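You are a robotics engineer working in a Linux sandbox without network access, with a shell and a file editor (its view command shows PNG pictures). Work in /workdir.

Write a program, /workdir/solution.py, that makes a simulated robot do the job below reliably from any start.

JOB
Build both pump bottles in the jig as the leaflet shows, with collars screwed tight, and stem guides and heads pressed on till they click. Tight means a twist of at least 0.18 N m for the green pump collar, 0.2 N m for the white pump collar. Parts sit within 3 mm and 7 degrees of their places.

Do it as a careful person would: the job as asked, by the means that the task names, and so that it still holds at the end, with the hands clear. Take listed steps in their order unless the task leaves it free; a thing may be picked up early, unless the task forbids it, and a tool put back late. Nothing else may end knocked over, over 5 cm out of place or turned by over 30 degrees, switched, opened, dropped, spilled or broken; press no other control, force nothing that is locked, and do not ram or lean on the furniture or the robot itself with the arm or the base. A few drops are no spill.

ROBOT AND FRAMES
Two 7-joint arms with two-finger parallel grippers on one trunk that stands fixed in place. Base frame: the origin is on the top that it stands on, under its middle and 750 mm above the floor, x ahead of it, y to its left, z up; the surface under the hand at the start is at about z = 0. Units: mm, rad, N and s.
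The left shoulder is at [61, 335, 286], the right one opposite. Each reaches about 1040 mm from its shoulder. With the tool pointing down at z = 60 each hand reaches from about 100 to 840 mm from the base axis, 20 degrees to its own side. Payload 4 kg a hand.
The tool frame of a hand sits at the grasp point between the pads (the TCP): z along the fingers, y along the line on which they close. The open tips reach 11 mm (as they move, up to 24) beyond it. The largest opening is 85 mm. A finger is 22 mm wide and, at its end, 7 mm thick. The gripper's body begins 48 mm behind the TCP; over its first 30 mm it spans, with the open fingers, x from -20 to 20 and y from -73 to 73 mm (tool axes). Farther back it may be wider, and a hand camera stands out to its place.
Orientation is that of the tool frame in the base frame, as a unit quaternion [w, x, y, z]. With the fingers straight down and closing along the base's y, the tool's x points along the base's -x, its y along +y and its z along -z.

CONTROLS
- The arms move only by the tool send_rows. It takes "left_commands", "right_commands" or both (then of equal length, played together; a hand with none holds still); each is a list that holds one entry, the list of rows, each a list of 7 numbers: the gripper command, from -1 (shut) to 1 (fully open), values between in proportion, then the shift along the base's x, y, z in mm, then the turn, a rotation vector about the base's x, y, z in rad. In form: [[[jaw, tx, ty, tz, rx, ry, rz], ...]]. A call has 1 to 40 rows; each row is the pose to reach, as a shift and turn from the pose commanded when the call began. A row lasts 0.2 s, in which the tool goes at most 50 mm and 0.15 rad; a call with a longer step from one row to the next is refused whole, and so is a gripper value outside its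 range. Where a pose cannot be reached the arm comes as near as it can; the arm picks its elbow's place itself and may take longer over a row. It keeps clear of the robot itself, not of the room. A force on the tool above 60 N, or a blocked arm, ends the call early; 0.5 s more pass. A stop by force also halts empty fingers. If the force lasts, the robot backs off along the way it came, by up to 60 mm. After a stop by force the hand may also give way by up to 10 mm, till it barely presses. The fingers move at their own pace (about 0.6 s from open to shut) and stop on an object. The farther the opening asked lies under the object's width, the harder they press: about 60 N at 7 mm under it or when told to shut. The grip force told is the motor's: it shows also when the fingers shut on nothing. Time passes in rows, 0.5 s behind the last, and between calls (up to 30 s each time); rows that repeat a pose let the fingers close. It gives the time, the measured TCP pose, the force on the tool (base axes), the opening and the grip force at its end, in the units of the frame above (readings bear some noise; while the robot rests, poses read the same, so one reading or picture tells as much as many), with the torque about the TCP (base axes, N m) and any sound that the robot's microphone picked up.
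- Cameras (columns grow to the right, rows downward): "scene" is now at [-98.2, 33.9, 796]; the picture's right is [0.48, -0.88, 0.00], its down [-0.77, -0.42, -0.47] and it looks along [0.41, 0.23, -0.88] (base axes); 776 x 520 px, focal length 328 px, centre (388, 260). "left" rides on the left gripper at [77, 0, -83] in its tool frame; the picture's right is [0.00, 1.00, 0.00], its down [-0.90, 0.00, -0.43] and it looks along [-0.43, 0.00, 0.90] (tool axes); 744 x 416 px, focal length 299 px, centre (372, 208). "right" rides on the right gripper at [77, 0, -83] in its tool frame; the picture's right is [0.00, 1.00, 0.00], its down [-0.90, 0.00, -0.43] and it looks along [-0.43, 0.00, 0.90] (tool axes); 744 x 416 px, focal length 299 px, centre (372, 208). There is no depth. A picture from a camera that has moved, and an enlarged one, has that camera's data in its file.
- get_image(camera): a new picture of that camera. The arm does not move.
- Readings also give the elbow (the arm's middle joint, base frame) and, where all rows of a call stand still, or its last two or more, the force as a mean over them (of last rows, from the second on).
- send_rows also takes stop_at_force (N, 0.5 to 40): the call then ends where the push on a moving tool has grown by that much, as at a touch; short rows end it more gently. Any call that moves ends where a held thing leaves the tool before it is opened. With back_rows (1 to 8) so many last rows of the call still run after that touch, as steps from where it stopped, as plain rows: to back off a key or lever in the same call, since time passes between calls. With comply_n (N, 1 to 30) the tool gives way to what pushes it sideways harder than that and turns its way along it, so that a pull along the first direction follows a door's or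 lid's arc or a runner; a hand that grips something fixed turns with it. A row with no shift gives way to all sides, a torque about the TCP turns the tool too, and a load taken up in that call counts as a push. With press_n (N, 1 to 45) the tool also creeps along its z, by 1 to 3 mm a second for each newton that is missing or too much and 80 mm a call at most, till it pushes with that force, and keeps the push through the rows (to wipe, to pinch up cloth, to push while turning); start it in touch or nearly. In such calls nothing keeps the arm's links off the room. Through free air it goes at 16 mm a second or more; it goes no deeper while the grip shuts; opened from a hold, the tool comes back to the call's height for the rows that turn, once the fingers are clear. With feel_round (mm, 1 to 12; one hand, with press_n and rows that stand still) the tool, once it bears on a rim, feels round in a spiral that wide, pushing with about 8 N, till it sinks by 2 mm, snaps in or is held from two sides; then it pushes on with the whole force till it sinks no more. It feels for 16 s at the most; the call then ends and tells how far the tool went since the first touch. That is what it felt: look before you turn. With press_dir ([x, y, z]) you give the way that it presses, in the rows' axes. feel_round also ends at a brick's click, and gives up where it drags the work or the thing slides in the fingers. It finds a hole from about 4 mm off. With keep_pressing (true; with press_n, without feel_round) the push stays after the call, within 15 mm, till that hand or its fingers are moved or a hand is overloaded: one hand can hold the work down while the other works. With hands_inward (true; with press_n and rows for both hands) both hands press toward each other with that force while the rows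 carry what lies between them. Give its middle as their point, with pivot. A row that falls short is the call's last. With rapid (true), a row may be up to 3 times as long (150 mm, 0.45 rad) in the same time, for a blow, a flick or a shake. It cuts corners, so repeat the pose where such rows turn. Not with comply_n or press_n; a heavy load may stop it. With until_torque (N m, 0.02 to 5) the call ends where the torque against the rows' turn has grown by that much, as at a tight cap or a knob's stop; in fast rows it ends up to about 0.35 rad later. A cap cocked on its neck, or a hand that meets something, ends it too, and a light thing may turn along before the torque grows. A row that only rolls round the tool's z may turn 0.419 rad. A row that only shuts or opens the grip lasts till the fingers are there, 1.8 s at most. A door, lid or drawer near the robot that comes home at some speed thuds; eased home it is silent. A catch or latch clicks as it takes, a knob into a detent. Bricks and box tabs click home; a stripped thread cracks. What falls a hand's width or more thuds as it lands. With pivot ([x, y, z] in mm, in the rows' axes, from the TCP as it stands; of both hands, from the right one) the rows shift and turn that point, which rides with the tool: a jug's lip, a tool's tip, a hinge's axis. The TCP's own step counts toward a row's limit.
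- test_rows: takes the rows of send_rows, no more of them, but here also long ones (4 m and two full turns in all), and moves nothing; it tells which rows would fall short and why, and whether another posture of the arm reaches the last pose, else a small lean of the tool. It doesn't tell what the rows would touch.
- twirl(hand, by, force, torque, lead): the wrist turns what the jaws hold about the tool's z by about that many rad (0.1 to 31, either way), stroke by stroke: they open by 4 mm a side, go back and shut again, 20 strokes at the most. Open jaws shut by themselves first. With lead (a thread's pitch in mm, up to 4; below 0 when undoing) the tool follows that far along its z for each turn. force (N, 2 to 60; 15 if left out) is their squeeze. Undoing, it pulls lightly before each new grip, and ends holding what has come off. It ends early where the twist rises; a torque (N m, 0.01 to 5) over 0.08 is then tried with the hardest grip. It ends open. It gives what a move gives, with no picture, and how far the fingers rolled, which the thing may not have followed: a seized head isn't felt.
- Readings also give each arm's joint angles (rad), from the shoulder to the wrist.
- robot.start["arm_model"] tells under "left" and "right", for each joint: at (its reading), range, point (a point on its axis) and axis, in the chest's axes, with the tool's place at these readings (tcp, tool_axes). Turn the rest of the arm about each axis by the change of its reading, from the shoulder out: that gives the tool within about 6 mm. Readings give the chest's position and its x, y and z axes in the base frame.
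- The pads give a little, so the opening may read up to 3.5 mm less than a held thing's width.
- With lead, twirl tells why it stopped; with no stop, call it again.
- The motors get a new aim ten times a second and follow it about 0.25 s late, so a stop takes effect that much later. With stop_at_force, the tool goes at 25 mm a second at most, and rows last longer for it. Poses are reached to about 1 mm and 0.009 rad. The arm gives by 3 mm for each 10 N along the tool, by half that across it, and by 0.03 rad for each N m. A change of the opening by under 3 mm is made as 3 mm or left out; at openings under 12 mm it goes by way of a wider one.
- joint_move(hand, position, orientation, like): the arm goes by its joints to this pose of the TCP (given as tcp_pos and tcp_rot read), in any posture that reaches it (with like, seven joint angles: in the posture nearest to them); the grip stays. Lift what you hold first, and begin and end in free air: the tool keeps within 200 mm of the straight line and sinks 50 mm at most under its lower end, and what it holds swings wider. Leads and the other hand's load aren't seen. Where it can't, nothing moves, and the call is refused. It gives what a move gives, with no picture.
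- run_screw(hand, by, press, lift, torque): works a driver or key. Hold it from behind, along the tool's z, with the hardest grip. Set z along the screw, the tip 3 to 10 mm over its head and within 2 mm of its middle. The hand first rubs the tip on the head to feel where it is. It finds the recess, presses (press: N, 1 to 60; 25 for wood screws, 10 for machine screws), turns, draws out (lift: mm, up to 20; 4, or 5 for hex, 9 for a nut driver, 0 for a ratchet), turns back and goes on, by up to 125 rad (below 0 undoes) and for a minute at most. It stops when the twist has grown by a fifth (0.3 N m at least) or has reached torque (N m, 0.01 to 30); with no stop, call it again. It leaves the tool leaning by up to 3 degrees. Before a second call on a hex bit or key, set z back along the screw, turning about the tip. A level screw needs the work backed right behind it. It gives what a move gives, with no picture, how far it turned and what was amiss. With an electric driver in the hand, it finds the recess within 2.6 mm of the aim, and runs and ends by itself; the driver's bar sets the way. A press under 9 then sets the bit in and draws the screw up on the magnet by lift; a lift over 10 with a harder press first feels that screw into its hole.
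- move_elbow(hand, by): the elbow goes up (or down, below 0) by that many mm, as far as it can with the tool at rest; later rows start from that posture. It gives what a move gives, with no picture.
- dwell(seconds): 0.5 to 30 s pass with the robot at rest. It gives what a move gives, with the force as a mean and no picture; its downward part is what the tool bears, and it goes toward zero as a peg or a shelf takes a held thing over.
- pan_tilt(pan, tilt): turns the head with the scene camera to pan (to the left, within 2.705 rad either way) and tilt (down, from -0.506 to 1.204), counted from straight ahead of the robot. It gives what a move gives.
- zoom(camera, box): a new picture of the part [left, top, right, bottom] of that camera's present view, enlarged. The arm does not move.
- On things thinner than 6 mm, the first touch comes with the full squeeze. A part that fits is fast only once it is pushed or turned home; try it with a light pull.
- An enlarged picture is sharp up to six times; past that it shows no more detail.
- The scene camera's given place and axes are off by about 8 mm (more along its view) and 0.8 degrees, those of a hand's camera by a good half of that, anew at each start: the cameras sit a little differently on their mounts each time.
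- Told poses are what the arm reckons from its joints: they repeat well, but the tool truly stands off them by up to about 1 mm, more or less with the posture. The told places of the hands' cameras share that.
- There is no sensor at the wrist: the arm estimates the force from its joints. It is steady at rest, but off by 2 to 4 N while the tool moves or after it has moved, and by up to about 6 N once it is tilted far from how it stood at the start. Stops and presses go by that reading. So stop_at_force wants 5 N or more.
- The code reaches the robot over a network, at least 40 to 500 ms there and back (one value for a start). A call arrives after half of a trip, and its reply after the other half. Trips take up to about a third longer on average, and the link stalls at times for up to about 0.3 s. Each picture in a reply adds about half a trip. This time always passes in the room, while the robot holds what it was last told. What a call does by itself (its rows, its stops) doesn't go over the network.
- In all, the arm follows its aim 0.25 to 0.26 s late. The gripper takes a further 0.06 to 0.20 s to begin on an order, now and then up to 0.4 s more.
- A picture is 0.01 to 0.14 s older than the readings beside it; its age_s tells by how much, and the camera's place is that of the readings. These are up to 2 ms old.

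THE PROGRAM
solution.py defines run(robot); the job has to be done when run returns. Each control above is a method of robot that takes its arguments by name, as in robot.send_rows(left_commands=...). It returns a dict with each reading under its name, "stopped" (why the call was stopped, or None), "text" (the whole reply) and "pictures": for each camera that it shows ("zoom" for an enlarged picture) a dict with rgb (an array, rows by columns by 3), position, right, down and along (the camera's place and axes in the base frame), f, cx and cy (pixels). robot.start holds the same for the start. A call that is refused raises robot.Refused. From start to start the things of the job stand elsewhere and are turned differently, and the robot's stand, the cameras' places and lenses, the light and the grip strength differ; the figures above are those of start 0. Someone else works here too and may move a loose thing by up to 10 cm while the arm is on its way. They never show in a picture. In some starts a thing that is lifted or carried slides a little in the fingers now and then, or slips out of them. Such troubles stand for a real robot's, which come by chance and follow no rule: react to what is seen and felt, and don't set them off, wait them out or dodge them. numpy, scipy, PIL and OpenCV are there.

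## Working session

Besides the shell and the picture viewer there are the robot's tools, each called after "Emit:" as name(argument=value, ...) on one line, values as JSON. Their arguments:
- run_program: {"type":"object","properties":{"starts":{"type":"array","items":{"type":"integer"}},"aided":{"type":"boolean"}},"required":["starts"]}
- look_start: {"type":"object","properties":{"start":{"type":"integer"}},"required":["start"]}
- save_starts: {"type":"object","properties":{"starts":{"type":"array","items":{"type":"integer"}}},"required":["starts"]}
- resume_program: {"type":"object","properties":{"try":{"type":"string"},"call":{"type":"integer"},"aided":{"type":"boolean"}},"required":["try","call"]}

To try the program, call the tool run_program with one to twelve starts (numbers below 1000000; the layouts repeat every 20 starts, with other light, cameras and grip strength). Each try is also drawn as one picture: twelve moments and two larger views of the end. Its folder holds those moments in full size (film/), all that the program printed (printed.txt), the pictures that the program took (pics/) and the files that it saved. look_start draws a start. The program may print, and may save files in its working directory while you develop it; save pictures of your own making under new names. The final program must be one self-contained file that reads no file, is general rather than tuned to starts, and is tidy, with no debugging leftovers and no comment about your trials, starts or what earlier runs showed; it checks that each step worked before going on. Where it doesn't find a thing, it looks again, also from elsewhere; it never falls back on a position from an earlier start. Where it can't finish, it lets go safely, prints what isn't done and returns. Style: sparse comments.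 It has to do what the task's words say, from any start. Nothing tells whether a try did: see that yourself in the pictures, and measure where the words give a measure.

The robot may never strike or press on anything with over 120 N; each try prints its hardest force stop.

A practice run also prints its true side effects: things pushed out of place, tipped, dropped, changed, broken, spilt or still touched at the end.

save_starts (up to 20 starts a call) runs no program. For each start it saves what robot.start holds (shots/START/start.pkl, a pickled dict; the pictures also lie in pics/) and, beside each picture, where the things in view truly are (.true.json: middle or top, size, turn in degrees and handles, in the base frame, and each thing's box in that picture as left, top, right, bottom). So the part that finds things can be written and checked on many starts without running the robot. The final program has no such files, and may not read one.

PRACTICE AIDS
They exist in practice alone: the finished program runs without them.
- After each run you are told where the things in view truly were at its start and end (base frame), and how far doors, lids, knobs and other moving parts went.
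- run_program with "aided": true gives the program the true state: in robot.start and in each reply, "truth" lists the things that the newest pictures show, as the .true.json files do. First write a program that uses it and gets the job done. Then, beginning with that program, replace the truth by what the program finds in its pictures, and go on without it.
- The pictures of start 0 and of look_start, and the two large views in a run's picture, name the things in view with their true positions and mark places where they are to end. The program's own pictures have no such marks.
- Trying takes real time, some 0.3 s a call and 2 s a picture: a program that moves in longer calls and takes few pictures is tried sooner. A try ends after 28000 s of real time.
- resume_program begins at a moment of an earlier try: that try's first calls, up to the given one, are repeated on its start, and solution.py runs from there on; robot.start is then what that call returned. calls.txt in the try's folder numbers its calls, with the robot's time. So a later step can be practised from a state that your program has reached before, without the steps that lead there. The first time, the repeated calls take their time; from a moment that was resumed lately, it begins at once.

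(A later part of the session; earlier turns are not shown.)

```bash
cd /workdir; cat src/d_fit.py
```

```text
# ---------------------------------------------------------------- matching parts to pictures

def ramp(values, zero, one):
    return np.clip((values - zero) / (one - zero), 0, 1)


def blurred(image, sigma):
    return cv2.GaussianBlur(image, (0, 0), max(sigma, .6))


def develop(view, X):
    """Adds a view's tones, and maps of how well each pixel suits each colour of part near X."""
    scale = view.scale(X)
    view.tones = (tones(blurred(view.rgb.astype(np.float32), .1 * scale)) - view.cast).astype(np.float32)
    bright, red, blue = np.moveaxis(blurred(view.tones, .4 * scale), -1, 0)
    warm = red - blue
    green = ramp(-red - blue, .03, .11) * ramp(warm, .1, -.1)
    board = warm[(warm > -.36) & (warm < -.17) & (green < .1)]
    board = np.median(board) if board.size > warm.size / 20 else -.27
    light = view.tones[..., 0]
    ripple = blurred(abs(light - cv2.medianBlur(np.uint8(light * 40), 2 * int(1.5 * scale + .5) + 1) / np.float32(40)), 1.2 * scale)
    pale = ramp(warm, board + .04, board + .1) * ramp(warm, .35, .15) * (1 - green)
    disc = cv2.getStructuringElement(cv2.MORPH_ELLIPSE, (2 * int(2 * scale) + 1,) * 2)
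    steel = cv2.morphologyEx(pale, cv2.MORPH_CLOSE, disc) * ramp(ripple, .012, .028)
    wood = np.median(bright[warm > .4]) if (warm > .4).any() else 0
    view.maps = {'green': green, 'white': pale, 'cream': pale, 'steel': steel, 'blue': ramp(warm, -.3, -.42),
                 'brown': ramp(warm, -.1, .1) * ramp(bright - wood, .1, .4), 'not wood': ramp(warm, .35, .05)}
    return view


def find_edges(view, part, uv, normals, inner, reach, fine):
    """How far outward of each outline pixel the picture's edge lies (mm), and how plain it is (0 to 1)."""
    scale = view.scale(part.middle())
    blur = max(.8 / scale, reach / 7) if fine else max(reach / 5, 1 / scale)
    step = blur / 1.5
    offsets = np.arange(-round(reach / step) - 3, round(reach / step) + 4) * step
    line = uv[:, None] + normals[:, None] * scale * offsets[:, None]
    slope = 3.8 * ndimage.gaussian_filter1d(sample(view.tones if fine else view.maps[part.colour], line), 1.5, 1, 1, mode='nearest')
    response = np.tanh(norm(slope * vec(1, 3, 3)) / .6) if fine else -slope * ~inner[:, None]
    shift, _ = strongest(response * np.exp(-.7 * (offsets / reach) ** 2), offsets)
    at = np.clip(np.round((shift - offsets[0]) / step).astype(int), 0, len(offsets) - 1)
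    return shift, ramp(response[np.arange(len(uv)), at], .1, .6)


def moved(part, change):
    """A copy shifted by change[:3] and turned about its middle by change[3:]."""
    new, R, middle = copy.copy(part), turn(change[3:]), part.middle()
    new.foot, new.R = middle + change[:3] + R @ (part.foot - middle), R @ part.R
    return new


def difference(part, other):
    """The change that takes other to part; a roll about a round part's axis does not count."""
    R = part.R @ other.R.T if part.kind is HEAD else swing(other.R[:, 2], part.R[:, 2])
    return np.r_[part.middle() - other.middle(), rotvec(R)]


def leeway(shift, tilt, roll=None, axes=np.eye(3)):
    """The stiffness that holds a fit near a guess which may be off by these spreads along and about the axes."""
    spread = np.r_[np.broadcast_to(shift, 3), np.broadcast_to(tilt, 2), roll or np.max(tilt)]
    frame = np.kron(np.eye(2), axes)
    return frame @ np.diag(spread ** -2.) @ frame.T


FREE = leeway(30, 2.)
COARSE, FINE = (6, 6, 4, 4, 3, 2.5, 2), (1.5, 1.2, 1, .8, .8)


def fit(guess, views, screens=(), stiffness=FREE, coarse=COARSE, fine=FINE):
    """Moves a guess till its outline lies on the edges in the views."""
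    part = guess
    if guess.kind is SPRING and coarse:
        coarse, fine = (*coarse, 2, 2, 2), ()
    if guess.kind is BOTTLE:
        coarse, fine = (), (*(1.5 * reach for reach in coarse), *fine)
    for k, reach in enumerate((*coarse, *fine)):
        A, b = stiffness + leeway(2 * reach, .1 * reach), -stiffness @ difference(part, guess)
        for view in views:
            X, uv, normals, inner = part.outline(view, screens)
            if len(X) < 5:
                continue
            shift, weight = find_edges(view, part, uv, normals, inner, reach, k >= len(coarse))
            weight = weight / (1 + (2 * shift / reach) ** 2) * (8 / reach) ** 2 / 10
            across = np.c_[normals, -(normals * (uv - view.middle)).sum(1) / view.f] @ view.axes.T
            J = np.c_[across, np.cross(X - part.middle(), across)]
            A, b = A + (J.T * weight) @ J, b + J.T @ (weight * shift)
        part = moved(part, np.linalg.solve(A, b))
    return part


def edge_scores(parts, views, screens, changes):
    """For many small changes of the parts' poses at once, how well their outlines lie on edges (0 to 1)."""
    total, count = 0, 1e-9
    for view in views:
        scale = view.scale(parts[0].middle())
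        smooth = blurred(view.tones, .2 * scale)
        for part in parts:
            X, _, normals, _ = part.outline(view, screens)
            if len(X):
                uv = view.project(part.middle() + changes[:, None, :3] + (X - part.middle()) @ turn(changes[:, 3:]).swapaxes(1, 2))
                step = normals * max(.4 * scale, 1)
                contrast = norm((sample(smooth, uv + step) - sample(smooth, uv - step)) * vec(1, 3, 3))
                total, count = total + np.tanh(contrast / .3).sum(1), count + len(X)
    return total / count + np.zeros(len(changes))


def level_shift(parts, views, screens, reach):
    """The level shift that lays the parts' outlines best on edges, and how well they lie there."""
    shift = np.zeros(6)
    for span in (np.arange(-reach, reach + .1, .4), np.linspace(-.4, .4, 9)):
        changes = shift + grid(span, span, *[[0]] * 4).reshape(-1, 6)
        scores = edge_scores(parts, views, screens, changes)
        shift = changes[np.argmax(scores - .004 * norm(changes))]
    return shift[:3], scores.max()


def in_hand(expected, view):
    """Where a held part is; it can only have slid or turned along the pads."""
    R = view.hand[1]
    x, z, pitch = grid(np.arange(-3, 3.1, .5), np.arange(-4, 10.1, .5), np.arange(-10, 11) * .03 * (expected.kind is not BALL)).reshape(-1, 3).T
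    changes = np.c_[np.outer(x, R[:, 0]) + np.outer(z, R[:, 2]), np.outer(pitch, R[:, 1])]
    scores = edge_scores([expected], [view], (), changes)
    best = np.argmax(scores - .012 * abs(x) - .008 * abs(z) - .25 * abs(pitch))
    slid = scores[best] > scores[(abs(x) < 1.1) & (abs(z) < 1.1) & (abs(pitch) < .04)].max() + .08
    guess = moved(expected, changes[best] * slid)
    part = fit(guess, [view], (), leeway(vec(1, .4, 1.5) if slid else vec(.3, .3, .3), vec(.004, .04 if slid else .006), .02, R), (), (1.5, 1, .8, .8))
    note('   in hand', slid, np.r_[x[best], z[best], pitch[best]], round(scores[best], 2), difference(part, expected) @ np.kron(np.eye(2), R))  #dbg
    return part


def support(part, views, screens=()):
    """For each view, how well the part's colour fills its outline and ends there, and how many points tell."""
    scores, counts = [], []
    for view in views:
        X, uv, normals, inner = part.outline(view, screens)
        uv, out = uv[~inner], normals[~inner] * view.scale(part.middle())
        values = sample(view.maps[part.colour], uv[:, None] + out[:, None] * vec(-2.5, -1.2, 1.3, 2.5)[:, None]) if len(uv) else np.zeros((1, 4))
        scores.append(np.maximum(values[:, :2].mean(1) - values[:, 2:].mean(1), 0).mean())
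        counts.append(len(uv))
    return vec(*scores), vec(*counts)


def sharpness(part, views, screens=()):
    """For each view, the share of the outline that lies on an edge."""
    shares = []
    for view in views:
        X, uv, normals, inner = part.outline(view, screens)
        shift, weight = find_edges(view, part, uv, normals, inner, 1.5, True) if len(uv) else (np.zeros(1), np.zeros(1))
        shares.append((weight * ramp(abs(shift), 1, .4)).mean())
    return vec(*shares)


def rating(part, views, screens=()):
    """From 0 to 1, how well the views bear a part out."""
    scores, counts = support(part, views, screens)
    if part.kind in (BOTTLE, BALL):
        X = part.middle() + .6 * (part.points() - part.middle())
        scores = ramp(vec(*[sample(view.maps[part.colour], view.project(X)).mean() for view in views]), 0, .3)
        scores = scores * sharpness(part, views, screens)
    elif part.kind is not SPRING:
        scores = np.sqrt(scores * sharpness(part, views, screens))
    weights = ramp(counts / max(counts.max(), 30), .15, .6)
    return scores @ weights / max(weights.sum(), min(len(views), 2))


# ---------------------------------------------------------------- searching a space for parts

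VOXEL = 2.


def hull(views, colour, X):
    """How far the views agree that each point has the colour."""
    values = []
    for view in views:
        uv = view.project(X)
        values.append(np.where(view.shows(uv), sample(view.maps[colour], uv), np.float32(2)))
    values = np.sort(values, 0)
    return np.where(values[1] < 2, (values[0] + values[1]) / 2, 0)


def attitudes(kind, steepest):
    rings = [(0, 1), (.4, 6), (.8, 12), (1.2, 16), (1.57, 16), (2.2, 8), (3.1, 1)]
    axes = np.array([heading(2 * np.pi * k / count) * np.sin(slant) + UP * np.cos(slant)
                     for slant, count in rings if slant <= steepest for k in range(count)])
    rolls = about(2, np.arange(16 if kind is HEAD else 1) * np.pi / 8)
    return (swing(UP, axes)[:, None] @ rolls).reshape(-1, 3, 3)


def stencil(model):
    """Points in a part and points just round it, from its middle, and their weights."""
    X = model.middle() + np.random.default_rng(0).uniform(-1, 1, (60000, 3)) * max(model.kind.height - model.bare, 64) * .65
    X, hollow = X[X[:, 2] > model.bare], model.kind.mouth * (model.kind is COLLAR)
    depth = clearance(X[:, None], 0, model.solids())
    within, round_it = X[(depth < -.5) & (norm(X[:, :2]) > hollow)][:40], X[(depth > 2.5) & (depth < 5.5)][:60]
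    return np.r_[within, round_it] - model.middle(), np.r_[np.ones(len(within)) / len(within), -np.ones(len(round_it)) / len(round_it)]


def candidates(model, volume, low, steepest, count):
    """The poses at which a part's shape best suits a volume of its colour, well apart from each other."""
    points, weights = stencil(model)
    border = int(norm(points).max() / VOXEL) + 2
    padded = np.pad(volume, border).astype(np.float32)
    strides = np.array(padded.strides) // padded.itemsize
    places = 2 * np.argwhere(ndimage.maximum_filter(volume, 11 if model.kind is COLLAR else 3)[::2, ::2, ::2] > .45)
    if not len(places):
        return
    turns, at = attitudes(model.kind, steepest), (places + border) @ strides
    scores = np.array([padded.ravel()[at[:, None] + np.round(points @ R.T / VOXEL).astype(int) @ strides] @ weights for R in turns])
    for _ in range(count):
        k, i = np.unravel_index(scores.argmax(), scores.shape)
        if scores[k, i] < .15:
            return
        yield Part(model.kind, model.colour, low + VOXEL * places[i] - turns[k] @ model.middle(), turns[k], model.bare)
        pointer = turns[:, :, 0 if model.kind is HEAD else 2]
        alike = pointer @ pointer[k] > (-2 if model.kind is SPRING else .5)
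        scores[np.ix_(alike, norm(places - places[i]) * VOXEL < max(13, model.kind.width * .8))] = 0


def settled(part, views, screens=()):
    """The fit of a part that is at rest: one that nearly stands or nearly lies does so exactly."""
    axis = part.R[:, 2]
    lying = abs(axis[2]) < .12 and part.kind in (SPRING, BOTTLE)
    if lean(axis) > .12 and not lying and part.kind is not BALL:
        return part
    guess = moved(part, np.r_[0, 0, 0, rotvec(swing(axis, unit(axis * vec(1, 1, 0)) if lying else UP))])
    return fit(guess, views, screens, leeway(3, .002, .3), coarse=(2,))


def overlap(part, other):
    return clearance(np.array([part.at(h) for h in np.linspace(part.bare, part.kind.height, 7)[1:-1]]), 0, other.solids()) < 2


def search(wanted, views, low, high, solids, screens, tumbled):
    """Looks for the wanted parts (models at the origin) in a box of space; returns those that it finds."""
    X = grid(*[np.arange(a, b, VOXEL) for a, b in zip(low, high)]).astype(np.float32)
    volumes, found = {}, []
    for model in {str(model): model for model in wanted}.values():
        if model.colour not in volumes:
            volume = volumes[model.colour] = hull(views, model.colour, X)
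            volume[volume > 0] *= clearance(X[volume > 0][:, None], 0, solids, 4) > 1.5
        guesses = [*candidates(model, volumes[model.colour], low, 0, 6)]
        if tumbled or model.kind in (SPRING, PISTON):
            guesses += candidates(model, volumes[model.colour], low, 3.2 if tumbled else 1.6, 8)
        for guess in guesses:
            part = settled(fit(guess, views, screens), views, screens)
            part.score = rating(part, views, screens) * (part.points()[:, 2].min() > -3) - .02 * lean(part.R[:, 2])
            found.append(part)
    chosen = []
    for part in sorted(found, key=lambda part: -part.score + .3 * (part.kind is SPRING)):
        needed = sum(str(model) == str(part) for model in wanted) - sum(str(other) == str(part) for other in chosen)
        if needed and part.score > .45 and not any(overlap(part, other) or overlap(other, part) for other in chosen):
            chosen.append(part)
    search.found = found  #dbg
    return chosen
```

```bash
cd /workdir; cat src/e_arm.py
```

```text
# ---------------------------------------------------------------- one arm and its camera

CAMERA_PLACE = vec(76.5, 0, -83)
TOOL_DOWN = np.diag([-1., 1., -1.])
PARKED = vec(0, -.42, 0, 1.35, 0, .95, 0)
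SWIVELS = 0., -.45, .45


class Arm:
    """One hand; p and R are the pose that it is commanded to."""

    def __init__(self, robot, side, readings):
        self.robot, self.side, self.readings = robot, side, readings
        self.opening, self.held = self.gap, None
        self.resync()
        picture = robot.start['pictures'][side]
        self.mount = self.R.T @ View(picture).axes
        self.lens = picture['f'], vec(picture['cx'], picture['cy'])
        self.correction, self.cast = np.zeros(6), np.zeros(3)
        self.first_view, self.first_gap = self.view(picture), self.gap

    @property
    def gap(self):
        return float(self.read('finger_gap'))

    def read(self, name):
        return np.array(self.readings[f'{self.side}_{name}'], float)

    def joints(self):
        return self.read('joint angles') * JOINT_SIGNS[self.side]

    def measured(self):
        return self.read('tcp_pos'), Rotation.from_quat(np.roll(self.read('tcp_rot'), -1)).as_matrix()

    def resync(self):
        self.p, self.R = self.measured()

    def call(self, control, **arguments):
        reply = getattr(self.robot, control)(**arguments)
        self.readings.update(reply)
        return reply

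    def rows(self, steps, **options):
        """Sends rows of shift and turn; returns the reply."""
        jaw = float(np.clip(self.opening / 42.5 - 1, -1, 1))
        reply = self.call('send_rows', **{self.side + '_commands': [[[jaw, *map(float, s)] for s in steps]]}, **options)
        if reply['stopped'] or 'press_n' in options:
            self.resync()
        else:
            self.p, self.R = self.p + steps[-1][:3], turn(steps[-1][3:]) @ self.R
        return reply

    def line(self, p, R=None, step=40., **options):
        """Goes straight to a pose; returns why it stopped short, if it did."""
        change = np.r_[p - self.p, np.zeros(3) if R is None else rotvec(R @ self.R.T)]
        count = int(np.clip(np.ceil(max(norm(change[:3]) / step, norm(change[3:]) / .12)), 1, 39))
        return self.rows(np.outer(np.minimum(np.arange(1, count + 2) / count, 1), change), **options)['stopped']

    def move(self, p, R=None):
        """Goes straight through free air."""
        stopped = self.line(p, R, 30.)
        if stopped or norm(self.read('tcp_pos') - p) > 6:
            self.resync()
            raise Trouble(f"the {self.side} hand did not get through ({stopped or 'it fell short'})")

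    def grip(self, opening):
        self.opening = opening
        self.rows(np.zeros((2, 6)))

    def ease(self):
        """Rises till the hand bears on nothing."""
        for _ in range(5):
            push = self.read('ft_force')[2]
            if push < 4:
                break
            self.line(self.p + .3 * push * UP)
        self.resync()

    def holding(self):
        """The held part where it is now."""
        if abs(self.gap - self.held.kind.width) > 3.5:
            raise Trouble(f'the {self.held} is not between the fingers')
        return self.held.carried(*self.measured())

    def jump(self, p, R, u):
        """Goes by the joints, to the posture nearest to u."""
        quaternion = np.roll(Rotation.from_matrix(R).as_quat(), 1)
        reply = self.call('joint_move', hand=self.side, position=p.tolist(), orientation=quaternion.tolist(),
                          like=(u * JOINT_SIGNS[self.side]).tolist())
        self.p, self.R = p, R
        if reply['stopped']:
            self.resync()
            raise Trouble(f"the {self.side} arm was stopped on its way ({reply['stopped']})")

    def look(self, X):
        """An enlarged picture that takes in the points X."""
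        f, middle = self.lens
        q = (X - self.p - self.R @ CAMERA_PLACE) @ self.R @ self.mount
        uv = np.clip(q[:, :2] / np.maximum(q[:, 2:], 1) * f + middle, 0, 2 * middle)
        half = middle * np.clip((np.ptp(uv, axis=0) / 2 / middle).max(), 1 / 6, 1)
        centre = np.clip((uv.min(0) + uv.max(0)) / 2, half, 2 * middle - half)
        reply = self.call('zoom', camera=self.side, box=np.r_[centre - half, centre + half].tolist())
        return self.view(reply['pictures']['zoom'])

    def view(self, picture):
        view = View(picture, cast=self.cast)
        p, R = self.read('tcp_pos'), view.axes @ self.mount.T
        view.hand, view.told = (p, R), (p + R @ CAMERA_PLACE, view.axes)
        view.screens = finger_boxes(p, R, self.gap)
        view.correct(self.correction)
        view.index = len(self.robot.log) - 1  #dbg
        return view

    def spheres(self, p, R, elbow, wrist, gap, load=None):
        """The hand, the arm and a load as spheres, for each pose."""
        hand, radii = hand_spheres(gap)
        if load:
            hand, radii = (np.concatenate(pair) for pair in zip((hand, radii), load.spheres()))
        links, link_radii = arm_spheres(self.side, elbow, wrist)
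        return np.concatenate([p[..., None, :] + hand @ R.swapaxes(-1, -2), links], -2), np.r_[radii, link_radii]

    def solids(self):
        wrist = self.p - HAND * self.R[:, 2]
        X, radii = self.spheres(self.p, self.R, self.read('elbow'), wrist, self.gap)
        return [ball(x, r + 10) for x, r in zip(X, radii)] + [ball(self.p, self.gap / 2 + 25)]

    def postures(self, p, R, gap, solids, swivels=SWIVELS):
        """For each swivel and pose: joint angles, the margin to the arm's limits and the room round hand and arm."""
        results = []
        for swivel in swivels:
            u, margin = inverse(self.side, p, R, swivel)
            room = np.full(len(p), -1.)
            ok = margin > 0
            if ok.any():
                room[ok] = clearance(*self.spheres(*forward(self.side, u[ok]), gap), solids)
            results.append((u, margin, room))
        return [np.array(column) for column in zip(*results)]

    def all_paths(self, stops, R, gap, solids, swivels=SWIVELS):
        """For each swivel and each straight path through stops (count, n, 3): the postures along it, and its cost."""
        stops = np.concatenate([stops[:1]] + [[(a + b) / 2, b] for a, b in zip(stops, stops[1:])])
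        shape = len(swivels), *stops.shape[:2]
        u, margin, room = self.postures(stops.reshape(-1, 3), np.tile(R, (len(stops), 1, 1)), gap, solids, swivels)
        u, margin, room = u.reshape(*shape, 7), margin.reshape(shape).min(1), room.reshape(shape).min(1)
        return u, (awkwardness(u).max(1) + .5 * np.abs(swivels)[:, None] + np.maximum(20 - margin, 0) / 10 + tightness(room)
                   + 99 * ((margin < 2) | (abs(np.diff(u, axis=1)).max((1, 3)) > .9)))

    def paths(self, stops, R, gap, solids):
        """The best first posture for each path, and its cost."""
        u, cost = self.all_paths(stops, R, gap, solids)
        return u[cost.argmin(0), 0, np.arange(len(R))], cost.min(0)

    def room_on_way(self, stops, solids):
        """By how much the swings through these postures are roomier than they need be."""
        u = np.concatenate([a + np.linspace(0, 1, 25)[:, None] * (b - a) for a, b in zip(stops, stops[1:])])
        p, R, elbow, wrist = forward(self.side, u)
        tips = p[:, None] + finger_points(self.gap) @ R.swapaxes(-1, -2)
        room = np.minimum(clearance(*self.spheres(p, R, elbow, wrist, self.gap, self.held), solids),
                          clearance(tips, 5, solids))
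        return room.min() - min(14, room[0] - 2, room[-1] - 2)

    def routes(self, start, end, solids):
        """The free ways between two postures, as lists of postures to pass; the direct one first."""
        def raised(u, share):
            return u + share * (np.r_[PARKED[:6], u[6]] - u)
        ways = [[]] + [[raised((start + end) / 2, share)] for share in (.15, .3)]
        ways += [[raised(start, share), raised(end, share)] for share in (.15, .3, .6)] + [[raised((start + end) / 2, 1)]]
        narrow = []
        for way in ways:
            room = self.room_on_way([start, *way, end], solids)
            if room >= 0:
                yield way
            elif room > -10:
                narrow.append((room, way))
        yield from (way for _, way in sorted(narrow, key=lambda pair: -pair[0]))

    def travel(self, p, R, u, solids):
        """Goes by the joints to a pose; returns False if there is no way."""
        for _ in range(3):
            start = self.joints()
            for way in self.routes(start, u, solids):
                try:
                    for via in way:
                        self.jump(*forward(self.side, via)[:2], via)
                    self.jump(p, R, u)
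                    return True
                except self.robot.Refused as refusal:
                    note('refused', refusal)  #dbg
                    if abs(self.joints() - start).max() > .01:
                        break
            else:
                break
        return False

    def park(self, solids):
        u = np.r_[PARKED[:6], np.clip(self.joints()[6], -2, 2)]
        if abs(self.joints() - u).max() > .2 and not self.travel(*forward(self.side, u)[:2], u, solids):
            raise Trouble(f'the {self.side} arm cannot get out of the way')

    def vantage(self, target, distance, side, roll, solids):
        """Brings the camera to look at a target from about the given side (a unit vector) with about the given roll."""
        azimuth, slant, rolls = grid(np.arange(12) * np.pi / 6, np.radians([2, 15, 28, 40]), np.arange(16) * np.pi / 8).reshape(-1, 3).T
        out = heading(azimuth) * np.sin(slant)[:, None] + UP * np.cos(slant)[:, None]
        camera = swing(UP, out) @ about(2, rolls) @ np.diag([1., -1., -1.]) @ about(0, -.22)
        R = camera @ self.mount.T
        p = target + distance * out - R @ CAMERA_PLACE
        u, margin, room = self.postures(p, R, self.gap, solids)
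        cost = (3 * norm(out - side) + np.min([abs(wrap(rolls - r)) for r in roll], 0) + .15 * abs(u - self.joints()).max(-1)
                + awkwardness(u) + .3 * np.abs(SWIVELS)[:, None] + 99 * ((margin < 12) | (room < 15)))
        for k, i in zip(*cheapest(cost, 30)):
            if self.travel(p[i], R[i], u[k, i], solids):
                return
        raise Trouble(f'the {self.side} camera cannot get a view')
```

```bash
cd /workdir; cat src/f_plan.py src/g_room.py
```

```text
# ---------------------------------------------------------------- choosing how to take a part and how to put it in

HOVER = 55.


@dataclass
class Plan:
    arm: Arm
    grip: tuple         # the tool's place and axes in the part's frame
    opening: float
    pick: tuple         # the pose and posture from which the hand first looks at the part
    place: tuple        # the same, at the pump


def grips(part):
    """Tool places and axes in a part's frame, and the cost of each."""
    kind, axis = part.kind, part.R[:, 2]
    across = np.cross(UP, axis) if lean(axis) > .05 else vec(0, 1, 0)
    spins = [0, np.pi] if kind is HEAD else np.arctan2(*(across @ part.R)[1::-1]) + np.arange(24) * np.pi / 12
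    slants = sorted({sign * slant for slant in kind.slants for sign in (-1, 1)})
    spin, slant, rank, depth = grid(spins, slants, range(len(kind.levels)), [1.5, 3, 5]).reshape(-1, 4).T
    cos, sin = np.cos(slant) + 1e-9, abs(np.sin(slant)) + 1e-9
    height = np.take(kind.levels, rank.astype(int)) + depth * cos + PAD_HALF * sin - 5 * (cos + sin - 1)
    above = np.minimum(kind.top - height, PAD_HALF / sin)
    touch = above + np.minimum(depth / cos, PAD_HALF / sin)
    R = about(2, spin) @ TOOL_DOWN @ about(1, slant)
    p = height[:, None] * UP - (tip_reach(kind.width) - depth)[:, None] * R[:, :, 2]
    tilt = lean(-(part.R @ R)[:, :, 2])
    cost = 1.5 * abs(slant) + .7 * tilt + .3 * rank + np.maximum(12 - touch, 0) / 10 + np.maximum(4 - depth - above * cos, 0) / 2
    useful = (touch > 5) & (tilt < 1.15) & ((slant != 0) | (depth == 3))
    return p[useful], R[useful], cost[useful]


def finger_room(p, R, gaps, solids):
    """The least room round the fingers, at these openings and on their way in."""
    tips = np.concatenate([finger_points(gap) for gap in gaps] + [finger_points(gaps[0]) - 25 * UP])
    return clearance(p[:, None] + tips @ R.swapaxes(1, 2), 0, solids, 8.)


def outlook(p, R, lowest, ceiling, back):
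    """A pose over p where what hangs lowest under the tool clears the ceiling, drawn back so that the camera looks down."""
    p = p - back * unit(R[..., 0] * vec(1, 1, 0))
    return p + np.maximum(ceiling - lowest - p[..., 2], 0)[..., None] * UP


def lowest(R, points):
    return (R[..., 2, :] @ points.T).min(-1)


def goals(kind, axes):
    """The ways that a part may be turned when it is in its pump."""
    if kind is HEAD:
        return (axes @ about(2, np.pi / 2))[None]
    rolls = about(2, np.arange(24) * np.pi / 12)
    return np.concatenate([rolls @ about(1, slant) for slant in ((0, -.2, .2) if kind is BALL else (0,))])


def rest_height(kind, p, R):
    """How far down a part can be brought by a tool at p with axes R in its frame."""
    if kind not in (BALL, SPRING, PISTON):
        return kind.rest
    return max(kind.rest, MOUTH + 1.5 - p[2] - lowest(R, finger_points(kind.width)))


def placings(arm, part, grip, target, axes, ceiling, solids):
    """Ways to bring a part so gripped into a pump: poses to look from, postures and costs."""
    turned = goals(part.kind, axes)
    R, p = turned @ grip[1], vec(*target, rest_height(part.kind, *grip)) + turned @ grip[0]
    below = lowest(R, (np.concatenate(part.kind.pieces) - grip[0]) @ grip[1])
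    first = outlook(p, R, below, ceiling, 45)
    u, cost = arm.paths(np.stack([first, outlook(p, R, below, ceiling - 12, 0), p]), R, part.kind.width + 10, solids)
    return first, R, u, cost + 3 * lean(turned[:, :, 2])


def plans(arm, part, target, axes, ceiling, solids, at_pump):
    """The arm's ways to take a part and put it in, each with its cost."""
    kind = part.kind
    grip_p, grip_R, cost = grips(part)
    p, R = part.foot + grip_p @ part.R.T, part.R @ grip_R
    openings = kind.width + vec(13, 7)
    rooms = np.array([finger_room(p, R, [gap, kind.width], solids) for gap in openings])
    narrow = rooms[1] > np.minimum(rooms[0], 3) + 1
    narrow &= rooms[0] < 3
    room = np.where(narrow, rooms[1], rooms[0])
    cost = cost + .3 * narrow + np.maximum(5 - room, 0) / 3
    free = np.flatnonzero(room > .3)
    if not len(free):
        return
    hover = p - HOVER * R[:, :, 2]
    first = outlook(hover, R, lowest(R, finger_points(openings[0])), ceiling, 80)
    lifted = p + (ceiling - part.points()[:, 2].min()) * UP
    u, reach = arm.paths(np.stack([first, hover, p, lifted])[:, free], R[free], openings[0], solids)
    cost = cost[free] + reach + .15 * abs(u - arm.joints()).max(1)
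    found = 0
    for k in cheapest(cost, 300)[0]:
        i = free[k]
        grip = grip_p[i], grip_R[i]
        there, turned, posture, more = placings(arm, part, grip, target, axes, ceiling, at_pump)
        more = more + .15 * abs(posture - u[k]).max(1)
        j = more.argmin()
        if more[j] < 99:
            yield cost[k] + more[j], Plan(arm, grip, openings[int(narrow[i])], (first[i], R[i], u[k]), (there[j], turned[j], posture[j]))
            found += 1
            if found == 10:
                return


# ---------------------------------------------------------------- choosing how to screw a collar on

COLLAR_GAP, PITCH, ROLLS = 40., 4., 32


def wrench_place(axis, foot, R):
    """Where the tool is when it has these axes and grips a collar with its foot at that height."""
    return vec(*axis, foot + 9) - (tip_reach(COLLAR.width) - 6) * R[..., 2]


def level_rolls(slants, count):
    """Tool axes with the fingers level, by slant and then clockwise all round."""
    slant, roll = grid(slants, np.arange(count) * -2 * np.pi / count).reshape(-1, 2).T
    return about(2, roll) @ about(1, slant) @ TOOL_DOWN


def descents(arm, p, R, gap, ceiling, solids):
    """Ways straight down to these poses: where they start, and for each swivel their postures and costs."""
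    first = outlook(p, R, lowest(R, finger_points(gap)), ceiling - 6, 0)
    u, cost = arm.all_paths(np.stack([first, p]), R, gap, solids, np.linspace(-.9, .9, 7))
    room = finger_room(p, R, [gap], solids)
    return first, u, cost + 99 * (room < 2) + (8 - room) / 6


def screwings(holder, turner, axis, ceiling, solids):
    """Pairs of a hold on a bottle's body and a stroke on its collar, with their costs."""
    hold_R = level_rolls(np.outer([-1, 1], [.75, .83, .92, 1.05]).ravel(), 72)
    turn_R = level_rolls([0, -.2, .2, -.4, .4, -.6, .6], ROLLS)
    hold_p = vec(*axis, 58) - 9 * hold_R[:, :, 2]
    hold_first, hold_u, hold_cost = descents(holder, hold_p, hold_R, 85, ceiling, solids)
    turn_first, turn_u, turn_cost = descents(turner, wrench_place(axis, COLLAR.seat, turn_R), turn_R, COLLAR_GAP, ceiling, solids)
    turn_cost = turn_cost + 2 * lean(-turn_R[:, :, 2])
    free = turn_cost < 99
    p, R, elbow, wrist = forward(turner.side, turn_u.swapaxes(1, 2)[free])
    X, radii = turner.spheres(p, R, elbow, wrist, COLLAR_GAP)
    tips = p[..., None, :] + finger_points(COLLAR_GAP)[::3] @ R.swapaxes(-1, -2)
    X, radii = np.concatenate([X, tips], -2), np.r_[radii, np.zeros(tips.shape[-2])]
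    steps = np.arange(2, 8)
    for k, i in zip(*cheapest(hold_cost + 99 * (not free.any()), 150)):
        centres, sizes = holder.spheres(*forward(holder.side, hold_u[k, -1, i]), 60)
        room = ((cdist(X.reshape(-1, 3), centres) - sizes).min(1).reshape(X.shape[:-1]) - radii).min((1, 2))
        cost = turn_cost.copy()
        cost[free] += 1.3 * tightness(room)
        cost = cost.reshape(len(cost), -1, ROLLS)
        worst = np.maximum.accumulate([np.roll(cost, -n, -1) for n in range(steps[-1] + 1)])[steps]
        worst = worst.reshape(len(steps), *free.shape) + 8 / steps[:, None, None]
        for n, m, j in zip(*cheapest(worst, 1)):
            yield (hold_cost[k, i] + worst[n, m, j], holder, (hold_first[i], hold_R[i], hold_u[k, 0, i]), hold_p[i],
                   (turn_first[j], turn_R[j], turn_u[m, 0, j]), steps[n] * 2 * np.pi / ROLLS)
# ---------------------------------------------------------------- finding the way round the work

COLOURS = ('blue', 'green'), ('brown', 'white')
SMALL_PARTS, TALL_PARTS, PATCH = vec(70, -195, 0), vec(60, 175, 0), vec(150, 125)
BOARD_TOP, BALL_FOOT = 6., 13.1
PEGS = (-100, 5.5, 14), (-60, 4.2, 19), (-20, 8, 19), (100, 4, 19)


class Pump:
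    """A socket of the jig and what has been put into it."""

    def __init__(self, glass, trim, socket):
        self.glass, self.trim = glass, trim
        self.parts = {SOCKET: Part(SOCKET, glass, socket.copy())}
        self.axis = socket[:2].copy()

    def model(self, kind):
        colours = {BOTTLE: self.glass, CHAMBER: 'cream', PISTON: 'cream', BALL: 'steel', SPRING: 'steel'}
        return Part(kind, colours.get(kind, self.trim), bare=CHAMBER_BARE * (kind is CHAMBER))

    def shift(self, shift):
        self.axis = self.axis + shift[:2]
        for part in self.parts.values():
            part.foot = part.foot + shift


class Bench:
    """Both arms, and what is known of the things round them."""

    def __init__(self, robot):
        self.robot, self.readings = robot, dict(robot.start)
        self.arms = [Arm(robot, side, self.readings) for side in SHOULDER]
        self.left, self.right = self.arms
        self.fixed = [block((-300, -1200, -200), (1200, 1200, 0)), Rod(vec(0, 0, 0), vec(0, 0, 130), 65),
                      Rod(vec(0, 0, 0), vec(-40, 0, 850), 45)]
        self.fixed += [Rod(s * vec(1, 1, 0), s + 30 * UP, 58) for s in SHOULDER.values()]
        self.fittings, self.loose, self.pumps, self.pedestals = {}, [], [], []

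    def other(self, arm):
        return self.arms[arm is self.left]

    def known(self):
        return self.loose + [part for pump in self.pumps for part in pump.parts.values() if part.kind is not SOCKET]

    def ceiling(self):
        """The height over which things are carried."""
        return max([141] + [part.points()[:, 2].max() for part in self.known()]) + 18

    def solids(self, arm=None, without=()):
        things = self.fixed + [s for group in self.fittings.values() for s in group]
        things += [s for part in self.known() if part not in without for s in part.solids()]
        return things + (self.other(arm).solids() if arm else [])

    def make_way(self, arm):
        self.other(arm).park(self.solids(self.other(arm)))

    def set_jig(self, sockets):
        self.sockets, self.jig = sockets, sockets.mean(0) * vec(1, 1, 0)
        along = unit(sockets[0] - sockets[1])
        self.jig_axes = np.stack([np.cross(along, UP), along, UP], 1)
        self.fittings['jig'] = [Box(self.jig + UP * JIG_TOP / 2, self.jig_axes, (50.5, 90.5, JIG_TOP / 2))]

    def find_jig(self):
        """Finds the jig, the wall and the leaflet roughly, with the head's camera."""
        view = View(self.robot.start['pictures']['scene'])
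        pan, tilt = self.readings['head pan, tilt']
        for turned in (0, .35, -.35, None):
            sockets = find_rings(view, vec(300, 100, 0), 500, 2.)
            if sockets is not None:
                break
            if turned is None:
                raise Trouble('the jig is not to be seen')
            if not turned:
                for arm in self.arms:
                    arm.park(self.solids(arm))
            self.robot.pan_tilt(pan=pan + turned, tilt=tilt)
            view = View(self.robot.get_image(camera='scene')['pictures']['scene'])
        self.set_jig(sockets)
        self.borders = [(point - self.jig, inward) for _, point, inward in room_borders(view, self.jig)]
        self.fence()
        self.fittings['parts board'] = [block(self.jig + vec(-200, -400, 0), self.jig + vec(300, -90, 70))]
        self.fittings['rack'] = [block(self.jig + vec(-130, 90, 0), self.jig + vec(300, 400, 145))]

    def fence(self):
        """Keeps the arms off the wall, the leaflet and the unexplored side of the table."""
        (wall, into_wall), (leaflet, into_leaflet) = self.borders
        axes = np.stack([into_wall, np.cross(UP, into_wall), UP], 1)
        self.fittings['wall'] = [Box(self.jig + wall + 195 * into_wall, axes, (200, 1500, 1500))]
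        axes = np.stack([into_leaflet, np.cross(UP, into_leaflet), UP], 1) @ about(1, .38)
        self.fittings['leaflet'] = [Box(self.jig + leaflet + axes @ vec(292, 0, 0), axes, (300, 900, 310))]
        self.fittings['clutter'] = [block((170, -1100, 0), (1100, self.jig[1] - 430, 270))]

    def calibrate(self, arm):
        """Fits the camera's mounting and the jig's place to views of the two rings."""
        self.make_way(arm)
        views, edges = [], []
        roll = np.pi / 2 if arm is self.left else -np.pi / 2
        for way, shift in ((1, -115), (1, 55), (-1, 55), (-1, -115), (0, -80), (0, 30), (2, -30)):
            arm.vantage(self.jig + vec(0, shift, JIG_TOP), 235, UP, [way * roll], self.solids(arm))
            view = arm.look(self.jig + grid([-65, 65], [-105, 105], [JIG_TOP]).reshape(-1, 3) @ self.jig_axes.T)
            rough = find_rings(view, self.jig, 140, 1.)
            note('cal', arm.side, arm.p, arm.joints(), rough is not None)  #dbg
            if rough is None:
                continue
            views.append(view)
            edges.append([ring_edge(view, centre) for centre in rough])
            if len(views) >= 4:
                arm.first_view.correct(fit_rings(views[-4:], edges[-4:], rough)[1])
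                sockets, correction, misfit = fit_rings(views[-4:], edges[-4:], rough, more=pad_misfit(arm.first_view, arm.first_gap))
                if misfit < .5:
                    self.set_jig(sockets)
                    bare = sockets.mean(0) + grid([-44, -40, 40, 44], [-6, 0, 6], [0]).reshape(-1, 3) @ self.jig_axes.T
                    arm.correction = correction
                    arm.cast = np.median([tones(view.rectified(bare)) for view in views], (0, 1)) * vec(0, 1, 1)
                    note('fit', sockets[:, :2].ravel(), correction, arm.cast, round(misfit, 3))  #dbg
                    return
        raise Trouble(f'the {arm.side} camera does not see the jig well')

    def follow_jig(self, arm):
        """Looks whether the jig has been moved; what stands in it goes along."""
        self.make_way(arm)
        arm.vantage(self.jig + JIG_TOP * UP, 380, UP, [np.pi / 2, -np.pi / 2], self.solids(arm))
        view = arm.look(self.jig + grid([-200, 200], [-200, 200], [JIG_TOP]).reshape(-1, 3))
        rough = find_rings(view, self.jig, 230, 1.)
        if rough is not None:
            sockets, _, misfit = fit_rings([view], [[ring_edge(view, centre) for centre in rough]], rough, arm.correction)
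            note('jig', sockets - self.sockets, misfit)  #dbg
            if misfit < .8 and norm(sockets - self.sockets).max() > 2:
                for pump, shift in zip(self.pumps, sockets - self.sockets):
                    pump.shift(shift)
                self.set_jig(sockets)

    def views_of(self, arm, centre, half):
        """Pictures of a level patch from four sides."""
        self.make_way(arm)
        corners, views = centre + grid([-half[0], half[0]], [-half[1], half[1]], [0]).reshape(-1, 3), []
        for azimuth in np.radians([-45, 45, 135, -135]):
            arm.vantage(centre, max(2.6 * half[1], 230) + centre[2] / 2, unit(UP + .55 * heading(azimuth)), [0, np.pi], self.solids(arm))
            views.append(develop(arm.look(corners), centre))
        return views

    def find_board(self, views, centre):
        """Finds the parts board by its outline; the balls are looked for on its pedestals."""
        span = np.arange(-250, 250, 1.)
        X = grid(centre[0] + span, centre[1] + span, [BOARD_TOP])[:, :, 0]
        mask = (hull(views, 'not wood', X) > .6) & (clearance(X[..., None, :], 0, self.fittings['jig'] + self.fittings['leaflet']) > 5)
        mask = cv2.morphologyEx(np.uint8(mask), cv2.MORPH_OPEN, cv2.getStructuringElement(cv2.MORPH_ELLIPSE, (81, 81)))
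        for contour in cv2.findContours(mask, cv2.RETR_EXTERNAL, cv2.CHAIN_APPROX_NONE)[0]:
            corners = cv2.boxPoints(cv2.minAreaRect(contour))[:, ::-1] + X[0, 0, :2]
            short, long = sorted(np.diff(corners[:3], axis=0), key=norm)
            note('board', corners.mean(0), norm(long), norm(short), np.degrees(np.arctan(long[1] / long[0])))  #dbg
            if abs(norm(long) - 244) < 12 and abs(norm(short) - 124) < 12:
                middle, axes = vec(*corners.mean(0), 0), about(2, np.arctan(long[1] / long[0]))
                places = {x: [middle + axes @ vec(x, y, 0) for y in (-35, 25)] for x, _, _ in PEGS}
                self.fittings['parts board'] = [Box(middle, axes, (122, 62, BOARD_TOP))]
                self.fittings['pegs'] = [Rod(foot, foot + top * UP, radius) for x, radius, top in PEGS for foot in places[x]]
                self.pedestals = [foot + BALL_FOOT * UP for foot in places[PEGS[0][0]]]
                return

    def find_rack(self, chambers):
        if len(chambers) == 2 and abs(norm(chambers[0].foot - chambers[1].foot) - 70) < 4:
            along = unit((chambers[0].foot - chambers[1].foot) * vec(1, 1, 0))
            middle = (chambers[0].foot + chambers[1].foot) / 2 * vec(1, 1, 0)
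            axes = np.stack([np.cross(along, UP), along, UP], 1)
            self.fittings['rack'] = [Box(middle + (RACK_TOP - 3) * UP, axes, (30, 70, 3))]
            self.fittings['rack posts'] = [Box(middle + axes @ vec(0, y, 62), axes, (28, 6, 62)) for y in (-62, 62)]

    def screens(self, without=()):
        boxes = [box for name in ('jig', 'rack') for box in self.fittings.get(name, ())]
        return boxes + [box for part in self.known() if part not in without for box in part.screens()]

    def missing(self):
        """Models of the parts whose place is not known."""
        models = [pump.model(kind) for pump in self.pumps for kind in ORDER]
        for part in self.known() + [arm.held for arm in self.arms if arm.held]:
            models.remove(next(model for model in models if str(model) == str(part)))
        return models

    def survey(self, centre, half, kinds, tumbled=False):
        """Looks over a patch of the table afresh, for the given kinds and for what was there before."""
        tall = tumbled or BOTTLE in kinds or CHAMBER in kinds
        arm = self.left if centre[1] > self.jig[1] - 60 else self.right
        views = self.views_of(arm, vec(*centre[:2], 70 if tall else 15), half)
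        low, high = vec(*centre[:2] - half - 45, 1), vec(*centre[:2] + half + 45, 200 if tumbled else 146 if tall else 64)
        stale = [part for part in self.loose if (abs(part.middle() - centre)[:2] < half).all()
                 and (tall or part.kind not in (BOTTLE, CHAMBER))]
        self.loose = [part for part in self.loose if part not in stale]
        kinds = {*kinds, *(part.kind for part in stale)}
        if BALL in kinds:
            self.find_board(views, centre)
            balls = [Part(BALL, 'steel', foot) for foot in self.pedestals]
            balls = [part for part in balls if not any(overlap(part, other) for other in self.loose)]
            self.loose += balls[:sum(model.kind is BALL for model in self.missing())]
        for group in ([CHAMBER], [kind for kind in ORDER if kind is not CHAMBER and (tumbled or kind is not BALL)]):
            wanted = [model for model in self.missing() if model.kind in kinds and model.kind in group]
            solids = self.fixed + [solid for name in ('jig', 'wall', 'leaflet') for solid in self.fittings[name]]
            solids += [solid for part in self.known() for solid in part.solids()]
            screens = self.screens() if self.fittings.get('rack posts') else self.fittings['jig']
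            found = search(wanted, views, low, high, solids, screens, tumbled) if wanted else []
            self.loose += found
            self.find_rack([part for part in found if part.kind is CHAMBER])
            for part in found: note('found', part, part.foot, part.R[:, 2], round(part.score, 2))  #dbg

    def explore(self):
        self.find_jig()
        self.calibrate(self.right)
        self.pumps = [Pump(glass, trim, socket) for (glass, trim), socket in zip(COLOURS, self.sockets)]
        self.survey(self.jig + SMALL_PARTS, PATCH, ORDER[2:])
        self.calibrate(self.left)
        self.survey(self.jig + TALL_PARTS, PATCH, ORDER[:2])
```

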